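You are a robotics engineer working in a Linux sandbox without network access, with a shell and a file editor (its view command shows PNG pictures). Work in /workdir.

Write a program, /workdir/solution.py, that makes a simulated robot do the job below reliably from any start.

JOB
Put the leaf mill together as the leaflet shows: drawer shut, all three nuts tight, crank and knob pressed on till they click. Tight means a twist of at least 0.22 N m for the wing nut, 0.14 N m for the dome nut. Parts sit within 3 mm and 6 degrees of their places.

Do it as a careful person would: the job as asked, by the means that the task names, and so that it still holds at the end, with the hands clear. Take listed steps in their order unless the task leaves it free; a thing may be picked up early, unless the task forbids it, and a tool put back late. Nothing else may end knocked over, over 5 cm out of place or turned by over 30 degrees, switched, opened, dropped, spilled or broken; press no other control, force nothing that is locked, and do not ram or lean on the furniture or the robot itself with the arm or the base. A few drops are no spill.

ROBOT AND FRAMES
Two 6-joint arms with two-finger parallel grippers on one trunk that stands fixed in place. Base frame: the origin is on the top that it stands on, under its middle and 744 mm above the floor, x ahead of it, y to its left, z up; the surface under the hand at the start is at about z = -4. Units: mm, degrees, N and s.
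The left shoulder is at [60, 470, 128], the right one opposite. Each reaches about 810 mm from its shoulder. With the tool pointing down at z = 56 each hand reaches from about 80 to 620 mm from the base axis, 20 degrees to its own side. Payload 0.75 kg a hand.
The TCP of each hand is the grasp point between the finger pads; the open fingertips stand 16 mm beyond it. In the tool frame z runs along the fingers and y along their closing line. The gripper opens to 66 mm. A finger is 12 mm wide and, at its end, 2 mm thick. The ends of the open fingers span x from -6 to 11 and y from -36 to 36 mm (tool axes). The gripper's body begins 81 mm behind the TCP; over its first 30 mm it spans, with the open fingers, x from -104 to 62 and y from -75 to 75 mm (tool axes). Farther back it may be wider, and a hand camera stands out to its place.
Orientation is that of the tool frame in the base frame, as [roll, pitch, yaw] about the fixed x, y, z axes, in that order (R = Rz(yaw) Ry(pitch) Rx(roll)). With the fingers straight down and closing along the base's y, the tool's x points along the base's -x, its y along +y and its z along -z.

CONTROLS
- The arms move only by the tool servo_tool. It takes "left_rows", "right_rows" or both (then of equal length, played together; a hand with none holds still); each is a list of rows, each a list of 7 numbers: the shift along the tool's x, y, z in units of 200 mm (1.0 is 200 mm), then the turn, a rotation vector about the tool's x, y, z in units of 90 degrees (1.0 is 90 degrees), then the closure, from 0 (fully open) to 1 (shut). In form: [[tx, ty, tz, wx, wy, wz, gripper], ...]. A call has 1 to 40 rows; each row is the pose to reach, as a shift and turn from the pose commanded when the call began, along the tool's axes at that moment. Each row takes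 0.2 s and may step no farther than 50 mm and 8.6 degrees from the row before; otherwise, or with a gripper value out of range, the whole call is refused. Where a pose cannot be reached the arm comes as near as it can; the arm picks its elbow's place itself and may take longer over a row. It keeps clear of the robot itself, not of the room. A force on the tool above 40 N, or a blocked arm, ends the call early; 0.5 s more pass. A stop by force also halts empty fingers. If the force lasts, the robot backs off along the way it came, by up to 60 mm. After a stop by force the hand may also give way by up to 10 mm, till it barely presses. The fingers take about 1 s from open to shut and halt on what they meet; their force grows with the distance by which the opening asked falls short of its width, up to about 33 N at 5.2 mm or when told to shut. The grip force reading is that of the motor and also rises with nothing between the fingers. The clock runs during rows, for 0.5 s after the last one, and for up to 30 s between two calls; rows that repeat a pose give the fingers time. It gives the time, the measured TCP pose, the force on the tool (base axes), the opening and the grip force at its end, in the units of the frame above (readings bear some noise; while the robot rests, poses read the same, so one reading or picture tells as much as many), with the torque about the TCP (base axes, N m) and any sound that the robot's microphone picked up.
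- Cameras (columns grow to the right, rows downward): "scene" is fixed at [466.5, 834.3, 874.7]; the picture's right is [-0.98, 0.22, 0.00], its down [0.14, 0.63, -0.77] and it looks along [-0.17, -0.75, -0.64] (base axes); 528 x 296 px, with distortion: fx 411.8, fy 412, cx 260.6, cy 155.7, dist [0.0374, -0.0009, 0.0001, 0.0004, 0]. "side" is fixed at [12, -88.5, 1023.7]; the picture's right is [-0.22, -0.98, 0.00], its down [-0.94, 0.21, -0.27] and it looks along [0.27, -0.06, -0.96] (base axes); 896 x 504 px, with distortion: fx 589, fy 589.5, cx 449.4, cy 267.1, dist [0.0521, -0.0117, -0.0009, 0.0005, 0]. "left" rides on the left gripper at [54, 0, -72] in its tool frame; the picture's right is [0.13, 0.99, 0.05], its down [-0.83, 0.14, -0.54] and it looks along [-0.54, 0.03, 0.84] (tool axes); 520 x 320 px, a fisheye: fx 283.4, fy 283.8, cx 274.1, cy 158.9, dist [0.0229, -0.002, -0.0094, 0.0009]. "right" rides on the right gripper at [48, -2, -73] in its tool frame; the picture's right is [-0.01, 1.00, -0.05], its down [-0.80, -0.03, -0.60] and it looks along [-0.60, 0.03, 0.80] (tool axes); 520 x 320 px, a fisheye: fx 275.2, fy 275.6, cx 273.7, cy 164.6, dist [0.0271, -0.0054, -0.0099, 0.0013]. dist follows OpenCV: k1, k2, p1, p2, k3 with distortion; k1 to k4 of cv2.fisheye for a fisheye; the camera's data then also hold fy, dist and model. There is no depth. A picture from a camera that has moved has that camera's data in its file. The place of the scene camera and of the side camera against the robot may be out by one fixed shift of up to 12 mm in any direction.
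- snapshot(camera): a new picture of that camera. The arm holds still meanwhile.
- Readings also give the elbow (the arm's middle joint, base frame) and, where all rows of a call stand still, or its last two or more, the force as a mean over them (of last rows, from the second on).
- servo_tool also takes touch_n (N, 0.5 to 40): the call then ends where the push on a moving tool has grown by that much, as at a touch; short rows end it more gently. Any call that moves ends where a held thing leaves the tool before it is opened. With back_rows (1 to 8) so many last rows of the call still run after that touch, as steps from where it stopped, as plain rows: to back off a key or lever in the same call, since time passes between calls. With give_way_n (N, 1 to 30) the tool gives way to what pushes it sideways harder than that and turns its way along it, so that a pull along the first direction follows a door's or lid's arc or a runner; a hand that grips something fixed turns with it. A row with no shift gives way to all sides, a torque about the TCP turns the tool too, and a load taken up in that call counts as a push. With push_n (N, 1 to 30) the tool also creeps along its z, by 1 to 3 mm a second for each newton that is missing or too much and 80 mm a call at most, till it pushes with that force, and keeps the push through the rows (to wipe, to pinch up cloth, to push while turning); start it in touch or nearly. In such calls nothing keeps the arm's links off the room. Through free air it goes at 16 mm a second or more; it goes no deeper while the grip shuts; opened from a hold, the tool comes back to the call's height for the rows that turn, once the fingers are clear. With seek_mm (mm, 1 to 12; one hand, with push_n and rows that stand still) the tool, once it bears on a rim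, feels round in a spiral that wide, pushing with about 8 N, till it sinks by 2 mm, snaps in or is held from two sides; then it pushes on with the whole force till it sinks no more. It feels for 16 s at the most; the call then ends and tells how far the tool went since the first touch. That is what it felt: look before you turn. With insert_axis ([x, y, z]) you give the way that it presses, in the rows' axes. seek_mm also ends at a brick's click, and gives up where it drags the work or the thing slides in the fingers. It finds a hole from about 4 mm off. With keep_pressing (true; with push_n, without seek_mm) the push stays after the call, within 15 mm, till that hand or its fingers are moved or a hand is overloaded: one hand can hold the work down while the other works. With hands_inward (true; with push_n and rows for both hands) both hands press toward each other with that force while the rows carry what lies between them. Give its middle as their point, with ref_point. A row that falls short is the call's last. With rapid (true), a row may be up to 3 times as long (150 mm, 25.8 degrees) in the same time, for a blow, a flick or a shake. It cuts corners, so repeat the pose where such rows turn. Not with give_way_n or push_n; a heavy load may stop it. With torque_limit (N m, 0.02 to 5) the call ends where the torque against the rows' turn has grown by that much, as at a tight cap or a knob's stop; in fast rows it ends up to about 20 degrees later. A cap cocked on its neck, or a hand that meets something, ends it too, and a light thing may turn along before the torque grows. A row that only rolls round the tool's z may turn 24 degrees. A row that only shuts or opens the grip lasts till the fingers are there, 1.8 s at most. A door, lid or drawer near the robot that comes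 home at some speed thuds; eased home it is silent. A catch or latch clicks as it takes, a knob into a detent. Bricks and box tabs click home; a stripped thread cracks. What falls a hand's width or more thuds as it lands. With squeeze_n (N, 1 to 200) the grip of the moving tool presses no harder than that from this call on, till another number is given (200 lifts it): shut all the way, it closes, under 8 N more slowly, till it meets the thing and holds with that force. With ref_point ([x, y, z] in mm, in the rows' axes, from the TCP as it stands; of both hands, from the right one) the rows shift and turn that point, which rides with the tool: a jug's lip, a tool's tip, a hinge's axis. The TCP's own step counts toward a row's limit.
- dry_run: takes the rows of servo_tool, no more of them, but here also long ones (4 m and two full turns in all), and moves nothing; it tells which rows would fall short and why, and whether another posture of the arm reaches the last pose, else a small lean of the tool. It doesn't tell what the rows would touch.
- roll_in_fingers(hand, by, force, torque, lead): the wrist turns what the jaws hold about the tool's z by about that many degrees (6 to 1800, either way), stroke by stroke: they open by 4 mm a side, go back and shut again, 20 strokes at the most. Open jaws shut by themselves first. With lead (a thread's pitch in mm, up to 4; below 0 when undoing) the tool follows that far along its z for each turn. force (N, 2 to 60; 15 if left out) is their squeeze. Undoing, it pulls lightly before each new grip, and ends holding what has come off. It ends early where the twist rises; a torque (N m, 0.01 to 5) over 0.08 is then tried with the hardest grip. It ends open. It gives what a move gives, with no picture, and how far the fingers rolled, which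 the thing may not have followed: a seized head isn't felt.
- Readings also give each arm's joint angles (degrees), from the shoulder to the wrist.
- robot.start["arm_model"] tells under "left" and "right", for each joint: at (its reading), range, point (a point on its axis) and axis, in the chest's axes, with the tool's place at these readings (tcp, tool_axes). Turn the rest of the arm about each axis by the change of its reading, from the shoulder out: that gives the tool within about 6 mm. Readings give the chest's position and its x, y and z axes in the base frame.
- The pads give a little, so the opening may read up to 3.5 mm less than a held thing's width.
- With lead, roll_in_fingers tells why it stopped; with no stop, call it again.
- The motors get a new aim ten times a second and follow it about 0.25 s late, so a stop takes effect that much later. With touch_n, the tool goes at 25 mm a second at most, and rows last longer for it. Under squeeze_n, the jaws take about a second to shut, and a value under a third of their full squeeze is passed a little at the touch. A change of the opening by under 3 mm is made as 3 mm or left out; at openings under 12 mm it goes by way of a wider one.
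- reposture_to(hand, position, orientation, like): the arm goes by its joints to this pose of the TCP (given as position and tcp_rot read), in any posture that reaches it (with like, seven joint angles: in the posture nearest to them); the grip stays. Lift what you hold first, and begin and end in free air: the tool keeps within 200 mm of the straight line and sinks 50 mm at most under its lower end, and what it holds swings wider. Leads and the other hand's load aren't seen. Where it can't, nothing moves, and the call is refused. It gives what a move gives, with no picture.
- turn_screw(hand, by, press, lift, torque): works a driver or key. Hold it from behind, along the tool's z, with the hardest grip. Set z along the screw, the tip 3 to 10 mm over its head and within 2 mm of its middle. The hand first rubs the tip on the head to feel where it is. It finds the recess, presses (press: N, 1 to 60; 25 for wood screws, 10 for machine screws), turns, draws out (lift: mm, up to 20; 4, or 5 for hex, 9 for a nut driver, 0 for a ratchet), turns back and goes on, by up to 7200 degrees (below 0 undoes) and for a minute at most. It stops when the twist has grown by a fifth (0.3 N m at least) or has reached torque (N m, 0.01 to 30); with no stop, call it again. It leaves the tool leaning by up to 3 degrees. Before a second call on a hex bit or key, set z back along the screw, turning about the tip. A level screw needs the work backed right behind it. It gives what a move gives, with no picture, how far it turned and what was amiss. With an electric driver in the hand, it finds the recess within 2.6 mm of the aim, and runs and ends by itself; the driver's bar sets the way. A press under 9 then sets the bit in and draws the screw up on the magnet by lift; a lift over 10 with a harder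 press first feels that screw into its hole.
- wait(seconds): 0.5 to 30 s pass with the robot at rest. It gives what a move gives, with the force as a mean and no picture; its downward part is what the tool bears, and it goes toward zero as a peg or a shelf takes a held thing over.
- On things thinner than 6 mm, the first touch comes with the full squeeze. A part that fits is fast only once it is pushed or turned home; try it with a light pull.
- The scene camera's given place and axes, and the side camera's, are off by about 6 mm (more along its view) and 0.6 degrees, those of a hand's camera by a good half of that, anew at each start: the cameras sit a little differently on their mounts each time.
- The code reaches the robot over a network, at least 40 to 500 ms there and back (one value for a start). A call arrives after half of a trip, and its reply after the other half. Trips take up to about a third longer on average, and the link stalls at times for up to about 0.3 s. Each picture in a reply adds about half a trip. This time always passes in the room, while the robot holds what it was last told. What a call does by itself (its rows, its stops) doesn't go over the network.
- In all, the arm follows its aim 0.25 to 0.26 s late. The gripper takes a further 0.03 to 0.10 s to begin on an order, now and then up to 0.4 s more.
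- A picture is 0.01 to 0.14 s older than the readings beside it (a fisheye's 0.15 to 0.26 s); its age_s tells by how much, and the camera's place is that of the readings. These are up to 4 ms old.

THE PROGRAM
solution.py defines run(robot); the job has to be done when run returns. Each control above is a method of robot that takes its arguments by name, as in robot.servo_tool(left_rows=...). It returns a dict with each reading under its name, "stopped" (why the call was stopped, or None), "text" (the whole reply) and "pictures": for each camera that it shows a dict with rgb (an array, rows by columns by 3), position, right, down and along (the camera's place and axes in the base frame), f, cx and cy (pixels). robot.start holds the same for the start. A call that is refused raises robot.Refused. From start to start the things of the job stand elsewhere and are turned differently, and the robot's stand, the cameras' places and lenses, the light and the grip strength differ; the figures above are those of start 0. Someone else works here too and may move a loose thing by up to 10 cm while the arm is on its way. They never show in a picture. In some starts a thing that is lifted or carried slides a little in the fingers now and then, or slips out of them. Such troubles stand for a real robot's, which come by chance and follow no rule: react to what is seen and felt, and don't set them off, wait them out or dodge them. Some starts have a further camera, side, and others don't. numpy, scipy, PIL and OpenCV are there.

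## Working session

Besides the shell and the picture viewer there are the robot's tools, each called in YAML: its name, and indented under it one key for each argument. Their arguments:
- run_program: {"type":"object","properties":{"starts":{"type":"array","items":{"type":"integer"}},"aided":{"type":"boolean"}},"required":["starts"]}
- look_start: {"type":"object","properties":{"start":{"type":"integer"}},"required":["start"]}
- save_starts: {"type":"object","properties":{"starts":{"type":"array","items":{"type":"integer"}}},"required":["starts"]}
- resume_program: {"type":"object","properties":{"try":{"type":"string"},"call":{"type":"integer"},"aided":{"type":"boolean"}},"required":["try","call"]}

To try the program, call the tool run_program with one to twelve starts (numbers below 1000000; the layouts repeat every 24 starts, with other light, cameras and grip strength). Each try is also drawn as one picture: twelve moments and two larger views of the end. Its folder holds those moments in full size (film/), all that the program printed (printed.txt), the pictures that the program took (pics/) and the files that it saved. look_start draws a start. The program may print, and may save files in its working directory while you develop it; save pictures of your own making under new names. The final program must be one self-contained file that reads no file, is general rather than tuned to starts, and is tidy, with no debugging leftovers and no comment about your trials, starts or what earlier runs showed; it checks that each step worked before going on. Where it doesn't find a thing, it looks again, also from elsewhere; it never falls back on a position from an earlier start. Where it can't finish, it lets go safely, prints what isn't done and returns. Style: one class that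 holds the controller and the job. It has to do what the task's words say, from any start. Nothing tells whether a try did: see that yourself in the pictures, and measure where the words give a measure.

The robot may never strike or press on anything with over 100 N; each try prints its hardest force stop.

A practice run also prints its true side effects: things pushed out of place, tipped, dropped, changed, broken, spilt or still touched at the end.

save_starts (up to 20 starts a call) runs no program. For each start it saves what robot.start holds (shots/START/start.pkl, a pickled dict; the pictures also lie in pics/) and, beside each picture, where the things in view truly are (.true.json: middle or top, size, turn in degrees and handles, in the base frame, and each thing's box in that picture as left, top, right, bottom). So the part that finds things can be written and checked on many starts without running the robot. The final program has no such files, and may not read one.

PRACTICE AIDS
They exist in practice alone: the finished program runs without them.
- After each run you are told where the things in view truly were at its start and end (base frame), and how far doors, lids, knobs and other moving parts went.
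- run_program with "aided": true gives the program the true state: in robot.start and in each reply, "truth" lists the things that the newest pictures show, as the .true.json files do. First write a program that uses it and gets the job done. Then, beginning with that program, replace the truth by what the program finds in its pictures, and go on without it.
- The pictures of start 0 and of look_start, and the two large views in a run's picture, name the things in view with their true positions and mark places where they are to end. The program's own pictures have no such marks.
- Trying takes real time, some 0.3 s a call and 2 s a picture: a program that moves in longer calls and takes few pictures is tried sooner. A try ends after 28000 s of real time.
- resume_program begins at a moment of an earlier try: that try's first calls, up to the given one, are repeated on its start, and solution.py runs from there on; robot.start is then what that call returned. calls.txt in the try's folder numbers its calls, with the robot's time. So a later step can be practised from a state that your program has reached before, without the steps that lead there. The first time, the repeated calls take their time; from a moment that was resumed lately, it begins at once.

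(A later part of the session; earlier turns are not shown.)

```bash
cd /workdir && cat src/a_geom.py src/c_shape.py
```

```text
"""Puts the leaf mill together as its leaflet shows."""
from types import SimpleNamespace

import cv2
import numpy as np
from scipy.fft import fft2, ifft2
from scipy.ndimage import binary_erosion
from scipy.spatial import cKDTree
from scipy.spatial.transform import Rotation

# ---------------------------------------------------------------- poses

EX, EY, EZ = np.eye(3)
CROSS = np.array([np.cross(np.eye(3), axis).ravel() for axis in np.eye(3)])


def turn(vector):
    """Rotation matrix of a rotation vector in degrees (or of many)."""
    vector = np.radians(vector)
    angle = np.sqrt((vector * vector).sum(-1))[..., None, None] + 1e-12
    cross = (vector @ CROSS).reshape(*vector.shape, 3) / angle
    return np.eye(3) + np.sin(angle) * cross + (1 - np.cos(angle)) * cross @ cross


def turn_of(matrix):
    return Rotation.from_matrix(matrix).as_rotvec(degrees=True)


def pose(place=(0, 0, 0), axes=np.eye(3)):
    result = np.zeros((*np.broadcast_shapes(np.shape(place)[:-1], np.shape(axes)[:-2]), 4, 4))
    result[..., :3, :3], result[..., :3, 3], result[..., 3, 3] = axes, place, 1
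    return result


def upright(place, yaw=0.0):
    return pose(place, turn(np.multiply.outer(yaw, EZ)))


def shifted(frame, by):
    return pose(frame[..., :3, 3] + by, frame[..., :3, :3])


def inverse(frame):
    return np.linalg.inv(frame)


def apply(frame, points):
    return np.asarray(points, float) @ frame[:3, :3].T + frame[:3, 3]


def unit(vectors):
    return vectors / (np.linalg.norm(vectors, axis=-1, keepdims=True) + 1e-12)


def length(vector):
    return np.linalg.norm(vector, axis=-1)


def heading(vector):
    return np.degrees(np.arctan2(vector[..., 1], vector[..., 0]))


def arccos(value):
    return np.degrees(np.arccos(np.clip(value, -1, 1)))


def wrapped(angle, period=360.0):
    return (angle + period / 2) % period - period / 2


def hand_axes(yaw, lean=0.0):
    """Fingers down, the camera looking towards yaw, the fingertips swung forward by lean."""
    return turn(EZ * yaw) @ turn(EY * (180.0 - lean))


def line(start, goal, step, degrees, ease=False):
    """Poses from after start up to goal, in steps of at most so many mm and degrees."""
    shift, twist = goal[:3, 3] - start[:3, 3], turn_of(start[:3, :3].T @ goal[:3, :3])
    return [pose(start[:3, 3] + shift * share, start[:3, :3] @ turn(twist * share))
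            for share in shares(max(length(shift) / step, length(twist) / degrees), ease)]


def shares(steps, ease):
    """Shares of a way, ending with 1; eased, the first and last steps are shorter."""
    sizes = np.ones(int(steps) + 1)
    if ease and steps > 0.5:
        sizes = np.r_[0.5, sizes[1:], 0.5, 0.2]
    return np.cumsum(sizes) / sizes.sum()


# ---------------------------------------------------------------- arms

SIDES = {"right": 1, "left": -1}
UPPER_ARM, FOREARM, HAND_LENGTH = np.array([59.55, 0.0, 300.0]), 300.0, 199.7
JOINT_AXES = (EZ, EY, EY, EZ, EY, EZ)
JOINT_RANGE = np.array([[-170, -100, 26, -170, 15, -170], [170, 66, 173, 170, 122, 170]])
JOINT_PLAY = np.array([0.14, 0.62, 0.35, 0.18, 0.18, 0.1])  # degrees by which friction holds a joint back

# Spread of an arm's unknown errors: a turn and a shift at each joint and at the camera,
# the sag of each joint under the arm's weight, and the camera's focal length in percent.
ERROR_SPREAD = np.array([
    .2, .2, 1.5, 1, 1, 1, .1, .5, .1, .3, .3, .3, .1, .7, .1, .5, .5, .5,
    .1, .1, 2.5, .5, .5, .5, .1, 2.5, .1, .3, .3, .3, .1, .1, 2.5, .3, .3, .3,
    .4, .4, .4, 3, 3, 3, .01, .05, .1, .3, .5, .1, .2])


def shoulder(hand):
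    return np.array([60.0, -470.0 * SIDES[hand], 128.0])


def tool_poses(hand, joints, errors):
    """Tool poses (n, 4, 4) at joint readings (n, 6), for an arm with these errors."""
    links = (shoulder(hand), 0 * EZ, UPPER_ARM, FOREARM * EZ, 0 * EZ, 0 * EZ)
    sag = np.zeros_like(joints)
    for _ in range(2 if errors.any() else 1):
        place, axes, chain = np.zeros((len(joints), 3)), np.eye(3), []
        for i, error in enumerate(errors[:36].reshape(6, 6)):
            place = place + axes @ (links[i] + error[3:])
            axes = axes @ turn(error[:3]) @ turn(np.outer(joints[:, i] + sag[:, i], JOINT_AXES[i]))
            chain.append((place, axes @ JOINT_AXES[i]))
        masses = (((chain[2][0] + place) / 2, 3), (place + axes @ [-12, 0, 80], 6))
        sag = errors[42:48] * np.transpose([
            sum(np.cross(mass - at, axis)[:, 2] * 0.008 for mass, last in masses if i < last)
            for i, (at, axis) in enumerate(chain)])
    return pose(place + axes[:, :, 2] * HAND_LENGTH, axes)


def read_pose(hand, joints):
    return tool_poses(hand, np.array([joints], float), 0 * ERROR_SPREAD)[0]


def joints_at(hand, frame):
    """Joint angles at which the tool reads as frame (or many); too far off, the arm is stretched."""
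    wrist = frame[..., :3, 3] - frame[..., :3, 2] * HAND_LENGTH - shoulder(hand)
    span, upper, crook = length(wrist), length(UPPER_ARM), heading(UPPER_ARM[::-2])
    lift = arccos(wrist[..., 2] / span) - crook - arccos((upper ** 2 + span ** 2 - FOREARM ** 2) / (2 * upper * span))
    elbow = 180 + crook - arccos((upper ** 2 + FOREARM ** 2 - span ** 2) / (2 * upper * FOREARM))
    rest = turn(np.multiply.outer(lift + elbow, -EY)) @ turn(np.multiply.outer(heading(wrist), -EZ)) @ frame[..., :3, :3]
    return np.stack([heading(wrist), lift, elbow, heading(rest[..., 2]), arccos(rest[..., 2, 2]),
                     heading(rest[..., 2, :2] * [-1, 1])], -1)


def joints_for(arm, goals):
    """Joint readings (n, 6) at which the calibrated tool truly stands at the goals (n, 4, 4)."""
    joints = joints_at(arm.name, np.array(goals))
    for _ in range(3):
        read = tool_poses(arm.name, joints, 0 * arm.errors) @ inverse(tool_poses(arm.name, joints, arm.errors)) @ goals
        joints = joints_at(arm.name, read)
    return joints


def leeway(joints):
    """Degrees to the nearest end of a joint's range."""
    return np.minimum(joints - JOINT_RANGE[0], JOINT_RANGE[1] - joints).min(-1)


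def joint_path(arm, start, goal, step=30.0):
    """Joint angles from after start up to goal, in steps of about so many mm at the tool."""
    tools = tool_poses(arm.name, np.linspace(start, goal, 9), 0 * ERROR_SPREAD)
    way = np.linalg.norm(np.diff(tools[:, :3, 3], axis=0), axis=1).sum()
    angle = np.linalg.norm(turn_of(tools[:-1, :3, :3].transpose(0, 2, 1) @ tools[1:, :3, :3]), axis=1).sum()
    return [start + (goal - start) * share for share in shares(max(way / step, angle / 7.5), ease=True)]


# ---------------------------------------------------------------- cameras

def project(view, points):
    """Pixels of points of the room in a hand camera's fisheye picture."""
    local = (points - view.pose[:3, 3]) @ view.pose[:3, :3]
    off = np.hypot(local[..., 0], local[..., 1]) + 1e-9
    angle = np.arctan2(off, local[..., 2])
    k, square = view.dist, angle * angle
    bent = angle * (1 + square * (k[0] + square * (k[1] + square * (k[2] + square * k[3]))))
    return local[..., :2] * (np.where(angle < 1.3, bent, 9.0) / off)[..., None] * view.focal + view.middle


def sample(image, pixels, how=cv2.INTER_LINEAR):
    """The image's values at pixels (rows, columns, 2); zero outside."""
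    return cv2.remap(image, np.ascontiguousarray(pixels, np.float32), None, how)


def table_grid(low, high, step, height):
    x, y = np.meshgrid(np.arange(low[0], high[0], step), np.arange(low[1], high[1], step))
    return np.dstack([x, y, np.full(x.shape, height)])


def masked_blur(image, mask, sigma):
    weight = cv2.GaussianBlur(mask, (0, 0), sigma) + 1e-6
    if image.ndim == 3:
        mask, weight = mask[..., None], weight[..., None]
    return cv2.GaussianBlur(image * mask, (0, 0), sigma) / weight


def disc(radius):
    return cv2.getStructuringElement(cv2.MORPH_ELLIPSE, (2 * radius + 1,) * 2)


# ---------------------------------------------------------------- shapes

def lathe(*profile, at=np.eye(4)):
    """A body of revolution. Its profile lists (radius, height) from the bottom to the top;
    a third entry marks a rounded corner, which shows only as an outline."""
    corners = np.array([corner[:2] for corner in profile], float)
    along = np.roll(corners, -1, 0) - corners
    normals = unit(along[:, ::-1] * [1, -1])
    rows = []

    def swept(flat, angles):
        return np.c_[flat[0] * np.cos(angles), flat[0] * np.sin(angles), np.full(len(angles), flat[1])]

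    for i, corner in enumerate(corners):
        angles = np.linspace(0, 2 * np.pi, round(corner[0] * 4.1), endpoint=False)
        rows.append(np.c_[swept(corner, angles), swept((1, 0), angles + np.pi / 2), swept(normals[i - 1], angles),
                          swept(normals[i], angles), np.full(len(angles), len(profile[i]) == 2)])
        angles, count = np.arange(40) * np.pi / 20, round(length(along[i]) / 1.53)
        for share in (np.arange(count) + 0.5) / max(count, 1):
            rows.append(np.c_[swept(corner + along[i] * share, angles), swept(unit(along[i]), angles),
                              swept(normals[i], angles - np.pi / 40), swept(normals[i], angles + np.pi / 40), 0 * angles])
    rows = np.vstack(rows)
    rows[:, :12] = np.c_[apply(at, rows[:, :3]), (rows[:, 3:12].reshape(-1, 3) @ at[:3, :3].T).reshape(-1, 9)]

    def inside(points):
        local = apply(inverse(at), points)
        radius, height = np.hypot(local[..., 0], local[..., 1]), local[..., 2]
        result = np.zeros(radius.shape, bool)
        for (r, z), (dr, dz) in zip(corners, along):
            if dz:
                result ^= ((height > z) != (height > z + dz)) & (radius < r + dr * (height - z) / dz)
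        return result

    return rows, inside


def block(xs, ys, zs, at=np.eye(4)):
    """A box; a single number stands for a span to both sides."""
    spans = np.array([span if np.ndim(span) else (-span, span) for span in (xs, ys, zs)], float)
    spans.sort()
    rows, axes = [], np.eye(3)
    for a, b, c in ((0, 1, 2), (1, 2, 0), (2, 0, 1)):
        count = max(1, round(np.ptp(spans[a]) / 1.53))
        for i, j in ((0, 0), (0, 1), (1, 0), (1, 1)):
            line = np.outer(spans[a, 0] + np.ptp(spans[a]) * (np.arange(count) + 0.5) / count, axes[a])
            ways = np.array([axes[a], axes[b] * (2 * i - 1), axes[c] * (2 * j - 1)]) @ at[:3, :3].T
            rows.append(np.c_[apply(at, line + axes[b] * spans[b, i] + axes[c] * spans[c, j]),
                              np.tile([*ways.ravel(), 1], (count, 1))])

    def inside(points):
        local = apply(inverse(at), points)
        return ((local > spans[:, 0]) & (local <= spans[:, 1])).all(-1)

    return np.vstack(rows), inside


def rod(radius, low, high, x=0.0, y=0.0):
    return lathe((0, low), (radius, low), (radius, high), (0, high), at=pose((x, y, 0)))


def shape(*bodies, holes=()):
    """Joins bodies and cuts holes. The result holds points on all edges and outlines, each
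    with its direction and its two faces' normals, and a 1 mm grid of what is solid."""

    def inside(points):
        solid = np.any([test(points) for _, test in bodies], axis=0)
        for _, test in holes:
            solid &= ~test(points)
        return solid

    rows = [body[0] for body in bodies]
    for cut, _ in holes:
        rows.append(cut * [1, 1, 1, 1, 1, 1, -1, -1, 1, -1, -1, 1, 1])
    rows = np.vstack(rows)
    points, first, second, sharp = rows[:, :3], rows[:, 6:9], rows[:, 9:12], rows[:, 12] > 0
    buried = inside(points + 0.3 * unit(first + second))
    flush = inside(points + 0.3 * (first - second)) != inside(points + 0.3 * (second - first))
    rows = rows[~buried & ~(flush & sharp) & inside(points - 0.3 * unit(first + second))]
    low, high = np.floor(points.min(0)) - 1, np.ceil(points.max(0)) + 2
    across = np.stack(np.meshgrid(0, *map(np.arange, low[1:], high[1:]), indexing="ij"), -1)[0]
    solid = np.array([inside(across + EX * x) for x in np.arange(low[0], high[0])])
    cells, skin = np.argwhere(solid) + low, np.argwhere(solid & ~binary_erosion(solid)) + low
    skin = skin[np.unique(skin // 2.5, axis=0, return_index=True)[1]]
    return SimpleNamespace(points=rows[:, :3], along=rows[:, 3:6], first=rows[:, 6:9], second=rows[:, 9:12],
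                           sharp=rows[:, 12] > 0, low=low, solid=solid, top=points[:, 2].max(),
                           middle=cells.mean(0), core=np.random.default_rng(0).choice(cells, 150), skin=skin,
                           radius=np.linalg.norm(points[:, :2], axis=1).max())


def is_solid(form, points):
    cells = np.clip(np.rint(points - form.low).astype(int), 0, np.array(form.solid.shape) - 1)
    return form.solid[cells[..., 0], cells[..., 1], cells[..., 2]]


# A finger's section at three heights along the tool's z: z, its span in x, its thickness.
FINGER = np.array([[-85, -23, 35, 30], [-55, -17, 33, 29], [-42, -14, 26, 27], [16, -1.5, 9.5, 2]])
PAD = np.array([3.5, 0.7, 15.5])  # the middle between the fingertips, in the tool frame


def finger_section(z):
    return [np.interp(z, FINGER[:, 0], FINGER[:, k]) for k in (1, 2, 3)]


def finger_points(opening):
    """Corners of the two fingers' sections (finger, section, corner, xyz) in the tool frame."""
    heights = np.array([-75, -65, -55, -42, -30, -18, -8, 0, 8, 16.0])
    back, front, thick = finger_section(heights)
    return np.array([[[x, PAD[1] + side * (opening / 2 + y), heights] for x in (back, front) for y in (0 * thick, thick)]
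                     for side in (-1, 1)]).transpose(0, 3, 1, 2)


def hand_points(opening):
    """Points on the fingers, on the gripper's body and on the camera, in the tool frame."""
    points = []
    for z in (16, 12, 8, 3, -3, -10, -18, -26, -34, -42, -52, -62, -72):
        back, front, thick = finger_section(z)
        points += [(x, PAD[1] + side * (opening / 2 + y), z) for side in (-1, 1) for y in (0, thick)
                   for x in np.linspace(back, front, 4 if z > -20 else 6)]
    points += [(x, y, -81) for x in np.linspace(-104, 62, 18) for y in np.linspace(-75, 75, 15)]
    points += [(x, y, -111) for x in (-104, -60, -20, 20, 62) for y in np.linspace(-75, 75, 5)]
    points += [(x, y, -64) for x in (44, 60, 76) for y in (-28, -14, 0, 14, 28)]
    return np.array(points)


def clear_of_fingers(view, opening):
    """The part of a hand camera's picture that shows the room."""
    tool = tool_poses(view.arm.name, view.joints[None], view.arm.errors)[0]
    mask = np.ones(view.rgb.shape[:2], np.uint8)
    for finger in project(view, apply(tool, finger_points(opening))):
        for lower, upper in zip(finger, finger[1:]):
            cv2.fillConvexPoly(mask, cv2.convexHull(np.vstack([lower, upper]).round().astype(np.int32)), 0)
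    rows, columns = np.indices(mask.shape)
    mask[np.hypot(columns - view.middle[0], rows - view.middle[1]) > view.focal[0] * 1.02] = 0
    return cv2.erode(mask, disc(4), borderValue=0)
```

```bash
cd /workdir && cat src/b_calib.py src/d_fit.py src/e_parts.py
```

```text
# ---------------------------------------------------------------- calibration on the table's grain

# Where the hands look from: x, y, z, the camera's heading, the lean and the sideways roll.
LOOKOUTS = {
    "left": [(405, 100, 220, -50, 0, 8), (330, 20, 215, -110, -5, -8), (200, -10, 210, -10, -12, 6),
             (150, 70, 260, -75, -14, -8), (210, 170, 200, -160, -15, 10), (300, 160, 265, -40, -13, -5),
             (400, 160, 200, 45, -20, -10), (440, 240, 230, -105, -17, 8), (290, 210, 200, 30, -10, 12),
             (130, 190, 215, -10, -10, -8), (220, 290, 230, -130, -16, -6), (340, 300, 250, -45, -10, 10),
             (300, 400, 280, -20, 0, 0)],
    "right": [(480, -480, 230, -20, -18, 5), (480, -360, 260, -85, -10, -8), (360, -500, 215, 80, -20, -6),
              (300, -470, 235, -80, -12, 8), (260, -400, 200, 140, -8, -6), (230, -330, 215, -100, -10, 10),
              (340, -370, 270, 10, -15, 0), (440, -290, 210, 110, -15, 8), (450, -190, 225, 25, -12, -8),
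              (310, -250, 200, -40, -16, 10), (170, -270, 230, 140, -12, -10), (150, -180, 200, 40, -14, 8),
              (170, -70, 215, 0, -6, -8), (270, -140, 265, 65, -12, 0), (390, -70, 220, 130, -10, 6),
              (300, -20, 205, -45, -14, -10), (290, -190, 205, 160, -18, 10)]}
PARKED = {"left": pose((300, 400, 280), hand_axes(-20)), "right": pose((290, -370, 230), hand_axes(20))}
CALIBRATION_ROUNDS = ((22, (10, 6, 4, 2, 2, 1)), (6, (2, 1, 0.5)), (3, (0.5, 0.4, 0.3)))


def grain_map(view, grid):
    """The wood grain of the bare table as seen from above, and where it is seen."""
    pixels = project(view, grid)
    colour = sample(cv2.GaussianBlur(np.log(view.rgb.astype(np.float32) + 10), (0, 0), 0.6), pixels)
    offset = grid - view.pose[:3, 3]
    seen = (sample(view.clear, pixels, cv2.INTER_NEAREST) > 0) & (
        np.hypot(offset[..., 0], offset[..., 1]) < -1.3 * offset[..., 2])
    if seen.any():
        odd = cv2.medianBlur(colour, 5) - np.median(colour[seen][::7], axis=0)
        seen &= (np.abs(odd[..., 1]) < 0.4) & (np.abs(odd[..., 0] - odd[..., 2]) < 0.25) & (
            np.abs(odd[..., 0] - odd[..., 1]) < 0.15)
    mask = cv2.erode(seen.astype(np.float32), disc(2))
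    grey = colour @ np.float32([0.3, 0.5, 0.2])
    grain = masked_blur(grey, mask, 1) - masked_blur(grey, mask, 4)
    return mask * grain / np.sqrt(masked_blur(grain * grain, mask, 4) + 1e-5), mask


def grain_matches(views, height, reach):
    """Spots of the table seen in two views: the views' numbers and the rays in each camera."""
    step, half, gap = 1.25, 14, 16
    grid = table_grid((-40, -640), (580, 480), step, height)
    maps = [grain_map(view, grid) for view in views]
    edge = half + reach
    inner = np.pad(np.ones(np.subtract(grid.shape[:2], 2 * edge), bool), edge)
    usable = [((cv2.blur(mask, (2 * half + 1,) * 2) > 0.97) & inner)[::gap, ::gap] for _, mask in maps]
    pairs, rays, random = [], [], np.random.default_rng(0)
    for i, j in zip(*np.triu_indices(len(views), 1)):
        for y, x in random.permutation(np.argwhere(usable[i] & usable[j]) * gap)[:20 if reach > 10 else 50]:
            fit = cv2.matchTemplate(maps[j][0][y - edge:y + edge + 1, x - edge:x + edge + 1],
                                    maps[i][0][y - half:y + half + 1, x - half:x + half + 1], cv2.TM_CCOEFF_NORMED)
            _, best, _, (u, v) = cv2.minMaxLoc(fit)
            if best < 0.55 or min(u, v) == 0 or max(u, v) == 2 * reach:
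                continue
            near = fit[v - 1:v + 2, u - 1:u + 2]
            skew = (near[0, 2] + near[2, 0] - near[0, 0] - near[2, 2]) / 4
            bend = np.array([[2 * best - near[1, 0] - near[1, 2], skew], [skew, 2 * best - near[0, 1] - near[2, 1]]])
            if np.linalg.eigvalsh(bend)[0] < 0.03:
                continue
            slip = np.linalg.solve(bend, [near[1, 2] - near[1, 0], near[2, 1] - near[0, 1]]) / 2 + [u - reach, v - reach]
            spots = grid[y, x], grid[y, x] + [*slip * step, 0]
            pairs.append((i, j))
            rays.append([(spot - views[k].pose[:3, 3]) @ views[k].pose[:3, :3] for k, spot in zip((i, j), spots)])
    return np.array(pairs), unit(np.array(rays))


def camera_poses(arm, joints, errors):
    return tool_poses(arm.name, joints, errors) @ arm.mount @ pose(errors[39:42], turn(errors[36:39]))


def place_view(view):
    """Sets a view's pose and lens from its arm's calibration."""
    view.pose = camera_poses(view.arm, view.joints[None], view.arm.errors)[0]
    view.focal = view.arm.focal * (1 + view.arm.errors[48] / 100)


def calibrate(arms, views, height, rounds):
    """Fits the arms' errors and the table's height so that all views agree on the grain.

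    Returns the height and the median disagreement in mm.
    """
    size = len(ERROR_SPREAD)
    stiffness = np.append(np.tile(ERROR_SPREAD, len(arms)), 1e3) ** -2
    own = [[i for i, view in enumerate(views) if view.arm is arm] for arm in arms]
    joints = np.array([view.joints for view in views])
    for reach, tolerances in rounds:
        pairs, rays = grain_matches(views, height, reach)
        first = np.concatenate([arm.errors for arm in arms] + [[height]])
        values = first.copy()
        outward = np.cross(np.cross(EZ, rays), rays)
        outward = unit(outward) * np.arccos(rays[..., 2:]) / 100

        def gaps(values):
            frames, zoom = np.empty((len(views), 4, 4)), np.empty(len(views))
            for k, arm in enumerate(arms):
                frames[own[k]] = camera_poses(arm, joints[own[k]], values[k * size:(k + 1) * size])
                zoom[own[k]] = (values - first)[k * size + 48]
            along = np.einsum("mkij,mkj->mki", frames[pairs, :3, :3], rays - outward * zoom[pairs, None])
            origin = frames[pairs, :3, 3]
            depth = (values[-1] - origin[..., 2:]) / along[..., 2:]
            spots = origin + along * depth
            return (spots[:, 0, :2] - spots[:, 1, :2]) * 600 / depth.sum(1)

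        for count, tolerance in enumerate(np.repeat(tolerances, 4)):
            gap = gaps(values)
            if count % 12 == 0:
                slope = np.transpose([(gaps(values + d) - gap).ravel() / 1e-3 for d in np.eye(len(values)) * 1e-3])
            weight = np.repeat((1 + (gap ** 2).sum(1) / (2 * tolerance) ** 2) ** -2, 2) / max(1, tolerance) ** 2
            values = values - np.linalg.solve(slope.T * weight @ slope + np.diag(stiffness),
                                              slope.T @ (weight * gap.ravel()) + stiffness * values)
        height = values[-1]
        for k, arm in enumerate(arms):
            arm.errors = values[k * size:(k + 1) * size]
        for view in views:
            place_view(view)
    return height, float(np.median(np.linalg.norm(gaps(values), axis=1)))


# ---------------------------------------------------------------- fitting shapes to pictures

def edge_field(rgb, sigma=0.8):
    """Per pixel: edge strength squared, split by the doubled angle of its normal, and its total."""
    image = cv2.GaussianBlur(rgb.astype(np.float32), (0, 0), sigma)
    level = cv2.blur(image, (9, 9)) + 25
    dx, dy = (cv2.Sobel(image, cv2.CV_32F, *order, scale=1 / 8) / level for order in ((1, 0), (0, 1)))
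    mean = np.full((1, 3), 1 / 3, np.float32)
    xx, yy, xy = cv2.transform(dx * dx, mean), cv2.transform(dy * dy, mean), cv2.transform(dx * dy, mean)
    return cv2.merge([xx - yy, 2 * xy, xx + yy])


def edge_response(view, pixels, normals):
    """At pixels (points, places, 2): the strength of edges across the normals, and the same as -1 to 1."""
    field = sample(view.edges, pixels)
    across = field[..., 0] * (normals[:, :1] ** 2 - normals[:, 1:] ** 2) + field[..., 1] * 2 * normals[:, :1] * normals[:, 1:]
    return across, across / (field[..., 2] + FAINT_EDGE ** 2)


FAINT_EDGE = 0.025
RAY_STEPS = np.r_[2.5:20:1.25, 20:120:3]


def hidden_by(thing, frame, points, eye):
    local, eye = apply(inverse(frame), points) / thing.scale, apply(inverse(frame), eye) / thing.scale
    return is_solid(thing.form, local[:, None] + unit(eye - local)[:, None] * RAY_STEPS[:, None]).any(1)


def seen_edges(thing, frame, view, others=()):
    """Numbers of the shape's points that show as an edge in this view."""
    form = thing.form
    to_eye = apply(inverse(frame), view.pose[:3, 3]) / thing.scale - form.points
    first, second = (np.einsum("ij,ij->i", normal, to_eye) > 0 for normal in (form.first, form.second))
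    chosen = np.flatnonzero((first != second) | (first & form.sharp))
    for blocker, where in [(None, None), (thing, frame)] + [(other, other.pose) for other in others]:
        if not len(chosen):
            break
        outward = unit(form.first[chosen] + form.second[chosen])
        points = apply(frame, (form.points[chosen] + 0.8 * outward) * thing.scale)
        if blocker is None:
            chosen = chosen[sample(view.clear, project(view, points)[:, None], cv2.INTER_NEAREST)[:, 0] > 0]
        else:
            chosen = chosen[~hidden_by(blocker, where, points, view.pose[:3, 3])]
    return chosen


def drawn_edges(thing, frame, view, chosen):
    """Edge points in the room, their pixels, their normals, and the pixels' change per mm."""
    points = apply(frame, thing.form.points[chosen] * thing.scale)
    pixels = project(view, points[:, None] + np.vstack([np.zeros(3), np.eye(3) * 0.1]))
    slope = (pixels[:, 1:] - pixels[:, :1]) * 10
    along = unit(np.einsum("ni,nij->nj", thing.form.along[chosen] @ frame[:3, :3].T, slope))
    return points, pixels[:, 0], along[:, ::-1] * [1, -1], slope


def agreement(thing, frame, views, shifts=np.zeros((1, 3)), others=()):
    """For each shift of the frame: the share of the shape's edges that the pictures bear out."""
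    total, count = np.zeros(len(shifts)), 8
    for view in views:
        chosen = seen_edges(thing, frame, view, others)
        chosen = chosen[::1 + len(chosen) * len(shifts) // 60000]
        if len(chosen):
            _, pixels, normals, slope = drawn_edges(thing, frame, view, chosen)
            total += edge_response(view, pixels[:, None] + shifts @ slope, normals)[1].sum(0)
            count += len(chosen)
    return total / count


def shift_grid(reach, step, first=EX, second=EY):
    marks = np.arange(-(reach // step), reach // step + 1) * step
    return np.array([first * a + second * b for a in marks for b in marks if np.hypot(a, b) <= reach])


def best_shift(thing, frames, views, shifts, others=()):
    scores = [agreement(thing, frame, views, shifts, others) for frame in frames]
    i, j = np.unravel_index(np.argmax(scores), np.shape(scores))
    return shifted(frames[i], shifts[j])


def edge_offsets(view, pixels, normals, reach):
    """How far along each normal the nearest clear edge lies, and how clear it is."""
    steps = np.arange(-np.ceil(reach) - 1, np.ceil(reach) + 1.5)
    across, clarity = edge_response(view, pixels[:, None] + normals[:, None] * steps[:, None], normals)
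    strength = np.sqrt(np.maximum(across, 0))
    before, here, after = strength[:, :-2], strength[:, 1:-1], strength[:, 2:]
    merit = (here >= before) * (here > after) * clarity[:, 1:-1] * np.sqrt(here) * np.exp(-0.5 * (steps[1:-1] / reach) ** 2)
    at = np.arange(len(pixels)), merit.argmax(1)
    offset = steps[1:-1][at[1]] + 0.5 * (after - before)[at] / np.maximum((2 * here - before - after)[at], 1e-6)
    return np.where(merit[at] > 0, offset, 0), np.where(merit[at] > 0, clarity[:, 1:-1][at], 0)


def fit(thing, frame, views, spread, others=(), reaches=(3, 2, 1.2), about=None, grow=0.0):
    """Refines a thing's pose. spread: how far it may shift along and turn about the axes of
    the frame about (its own by default); grow: by how many percent its size may be changed.
    Returns the pose and the share of edges matched."""
    about = frame if about is None else about
    stiffness, change, quality = np.maximum([*spread, grow], 1e-4) ** -2.0, np.zeros(7), 0.0
    local, scale = inverse(about) @ frame, thing.scale
    for reach in reaches:
        seen = [(view, chosen) for view in views if len(chosen := seen_edges(thing, frame, view, others))]
        for _ in range(3 if seen else 0):
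            rows = []
            for view, chosen in seen:
                points, pixels, normals, slope = drawn_edges(thing, frame, view, chosen)
                pull = np.einsum("nij,nj->ni", slope, normals)
                swell = np.einsum("ni,ni->n", pull, points - frame[:3, 3]) / 100
                pull, lever = pull @ about[:3, :3], apply(inverse(about), points) - change[:3]
                rows.append(np.c_[pull, np.radians(np.cross(lever, pull)), swell, *edge_offsets(view, pixels, normals, reach)])
            rows = np.vstack(rows)
            slope, offset = rows[:, :7], rows[:, 7]
            weight = rows[:, 8] / (1 + (offset / reach) ** 2) ** 2
            quality = weight.sum() / (len(weight) + 8)
            change += np.linalg.solve(slope.T * weight @ slope + np.diag(stiffness),
                                      slope.T @ (weight * offset) - stiffness * change)
            frame = about @ pose(change[:3], turn(change[3:6])) @ local
            if grow:
                thing.scale = scale * (1 + change[6] / 100)
    return pose(frame[:3, 3], turn(turn_of(frame[:3, :3]))), quality


# ---------------------------------------------------------------- the parts, at their middle size

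FRONT, SILL, SOCKET_TOP, DECK, STUD_TOP, STUD_SPAN = -47.0, 12.6, 66.9, 72.4, 123.8, 73.5
CRANK_THROW, SPINDLE_LENGTH = 78.3, 144.0


def tube(outer, inner, low, high):
    return lathe((inner, low), (outer, low), (outer, high), (inner, high))


def stud(low, high, thread, y=0.0):
    return lathe((0, low), (3.6, low), (3.6, high - thread, 0), (3.9, high - thread + 1), (3.9, high - 1, 0),
                 (3, high), (0, high), at=pose(EY * y))


def build_forms():
    """The shape of each thing. Its origin lies in the middle of its foot, its z points up,
    and in the finished mill all are turned alike."""
    wings = []
    for yaw in (0, 180):
        end = upright((0, 0, 0), yaw) @ pose((0, 13.6, 15.2), turn(EX * 47))
        wings += [block(1.8, (-10, 0), 4.9, at=end),
                  lathe((0, -1.8), (5, -1.8), (5, 1.8), (0, 1.8), at=end @ pose(axes=turn(EY * 90)))]
    return {
        "base": shape(block((FRONT, 49.7), 93, (55.3, DECK)), block((FRONT, 49.7), (40.4, 93), (SILL, 55.3)),
                      block((FRONT, 49.7), (-93, -40.4), (SILL, 55.3)), block((40, 49.7), 40.4, (SILL, 55.3)),
                      block((-55.3, 58), 105, (0, SILL)), tube(32.2, 28.6, DECK, 76.4),
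                      *[stud(DECK, STUD_TOP, 18, side * STUD_SPAN) for side in (-1, 1)],
                      holes=[lathe((12.2, 55.3), (19.2, 55.3), (19.2, DECK), (0, DECK), (0, 58.7), (9, 58.7),
                                   (9, SOCKET_TOP), (12.2, SOCKET_TOP))]),
        "drawer": shape(block((0, 80.5), 38.5, (0, 3)), block((0, 80.5), (35.7, 38.5), (3, 39.7)),
                        block((0, 80.5), (-38.5, -35.7), (3, 39.7)), block((77.7, 80.5), 35.7, (3, 39.7)),
                        block((0, 2.8), 35.7, (3, 39.7)), block((-8.5, 0), 44.3, (0, 44)),
                        lathe((0, 8.5), (3.5, 8.5), (3.5, 14.4), (8.2, 14.4), (8.2, 25), (0, 25),
                              at=pose((0, 0, 22.8), turn(EY * -90)))),
        "clamp plate": shape(block(28.1, 89, (0, 8.1)), holes=[
            rod(17.9, 0, 8.1), rod(4.3, 0, 8.1, 0, STUD_SPAN), rod(4.3, 0, 8.1, 0, -STUD_SPAN)]),
        "hopper": shape(lathe((14.1, 0), (16.8, 0), (16.8, 7), (25.9, 7), (35.8, 30, 0), (45, 56), (42.2, 56),
                              (33.3, 30, 0), (14.1, 10))),
        "peg block": shape(block(24.3, 24.3, (0, 32.5)), holes=[rod(4.3, 4, 32.5)]),
        "bearing bar": shape(block(11.6, 51.6, (8, 15.3)), block(11.6, (47.1, 51.6), (0, 8)),
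                             block(11.6, (-51.6, -47.1), (0, 8)), holes=[rod(6.9, 8, 15.3)]),
        "crank": shape(tube(10.4, 4.2, 0, 10.9), block(7, (5 - CRANK_THROW, -7), (0, 10.9)),
                       rod(9.6, 0, 10.9, 0, -CRANK_THROW), rod(2.9, 10.9, 31.3, 0, -CRANK_THROW)),
        "ring burr": shape(lathe((19.5, 0), (27, 0), (27, 27), (20.7, 27))),
        "cone burr": shape(lathe((4.4, 0), (17.8, 0), (9.3, 18.6, 0), (9.3, 25.4), (4.4, 25.4))),
        "foot bearing": shape(lathe((0, 0), (8.4, 0), (8.4, 23.4), (4.3, 23.4), (4.3, 4), (0, 4))),
        "spacer": shape(tube(8.6, 4.2, 0, 26.8)),
        "wing nut": shape(tube(7.9, 3.9, 0, 11.4), *wings),
        "flanged bush": shape(lathe((3.9, 0), (6.3, 0), (6.3, 6.5), (11.4, 6.5), (11.4, 14.3), (3.9, 14.3))),
        "nylon collar": shape(tube(10.6, 3.9, 0, 11.6)),
        "dome nut": shape(lathe((0, 0), (12.9, 0), (12.9, 11, 0), (11.6, 15, 0), (7.3, 18.5, 0), (0, 20.3, 0))),
        "knob": shape(lathe((0, 0), (8.9, 0), (8.9, 9.8, 0), (12, 14, 0), (13.7, 23, 0), (12.1, 29.9),
                            (6, 32.4, 0), (0, 33, 0))),
        "spindle": shape(stud(0, SPINDLE_LENGTH, 13))}


def pinch(width, tip, x=0.0, y=0.0, yaws=(0,), leans=(0,), roll=0.0, gap=7.0):
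    """Ways to take a part: the pads close on that width at x, y and reach down to the height
    tip. They come down with a gap to each side."""
    return [SimpleNamespace(width=width, point=np.array([x, y, tip]), lean=lean, gap=gap,
                            axes=turn(EX * roll) @ hand_axes(yaw, lean)) for yaw in yaws for lean in leans]


def hand_on(grasp, scale):
    """The tool's pose in the frame of the part that it takes."""
    corner = abs(grasp.axes[2] * [5.5, 0, 4]).sum()
    return pose(grasp.point * scale + EZ * corner - grasp.axes @ (PAD - 4 * EZ), grasp.axes)


def kind(tint, period=0, grasps=(), count=1):
    """tint: the colour against the table's. period: the turn after which it looks the same, 0 if round."""
    return SimpleNamespace(tint=np.array(tint), period=period, grasps=list(grasps), count=count)


BRASS, RED, WOOD = (-0.43, 0.14, 0.7), (-0.35, 0.55, -0.18), (-0.35, 0.14, 0.14)
KINDS = {
    "base": kind(WOOD, 360),
    "drawer": kind(WOOD, 360, pinch(11.3, 24, x=-2.85, yaws=(90, -90), leans=(0, 20, -20))),
    "clamp plate": kind(RED, 180, pinch(56.2, 0, yaws=(90,), leans=(32,), gap=4)),
    "hopper": kind((-1.1, 0.44, 0.62), 0, pinch(2.7, 41, y=39.7, yaws=(0, 180), roll=-19.5)),
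    "peg block": kind(WOOD, 90),
    "bearing bar": kind(RED, 180, pinch(23.2, 5, yaws=(90,))),
    "crank": kind((-0.46, -0.11, -0.21), 360, pinch(20.8, 2.5, yaws=(90, -90))),
    "ring burr": kind((-0.65, -0.04, -0.11), 0, pinch(54, 12, leans=(35,), gap=5)),
    "cone burr": kind((-0.32, -0.02, -0.04), 0, pinch(18.6, 17.5, leans=(33,))),
    "foot bearing": kind(BRASS, 0, pinch(16.8, 14, gap=5)),
    "spacer": kind((-0.9, -0.06, -0.17), 0, pinch(17.2, 14), count=2),
    "wing nut": kind(BRASS, 180, pinch(15.8, 3, yaws=(90,)), count=2),
    "flanged bush": kind(BRASS, 0, pinch(22.8, 7.5)),
    "nylon collar": kind((0.35, -0.08, -0.2), 0, pinch(21.2, 3)),
    "dome nut": kind(BRASS, 0, pinch(25.8, 3)),
    "knob": kind((-0.65, 0.12, -0.12), 0, pinch(27.4, 16)),
    "spindle": kind((-0.3, 0.0, 0.0), 0, pinch(7, 122))}

# The leaflet leans behind the mill; these points, in the mill's frame, keep the hands off it.
LEAFLET = np.array([(200 + 0.55 * z, y, z) for y in np.arange(-255, 230, 6.0) for z in np.arange(0, 290, 6.0)])
```

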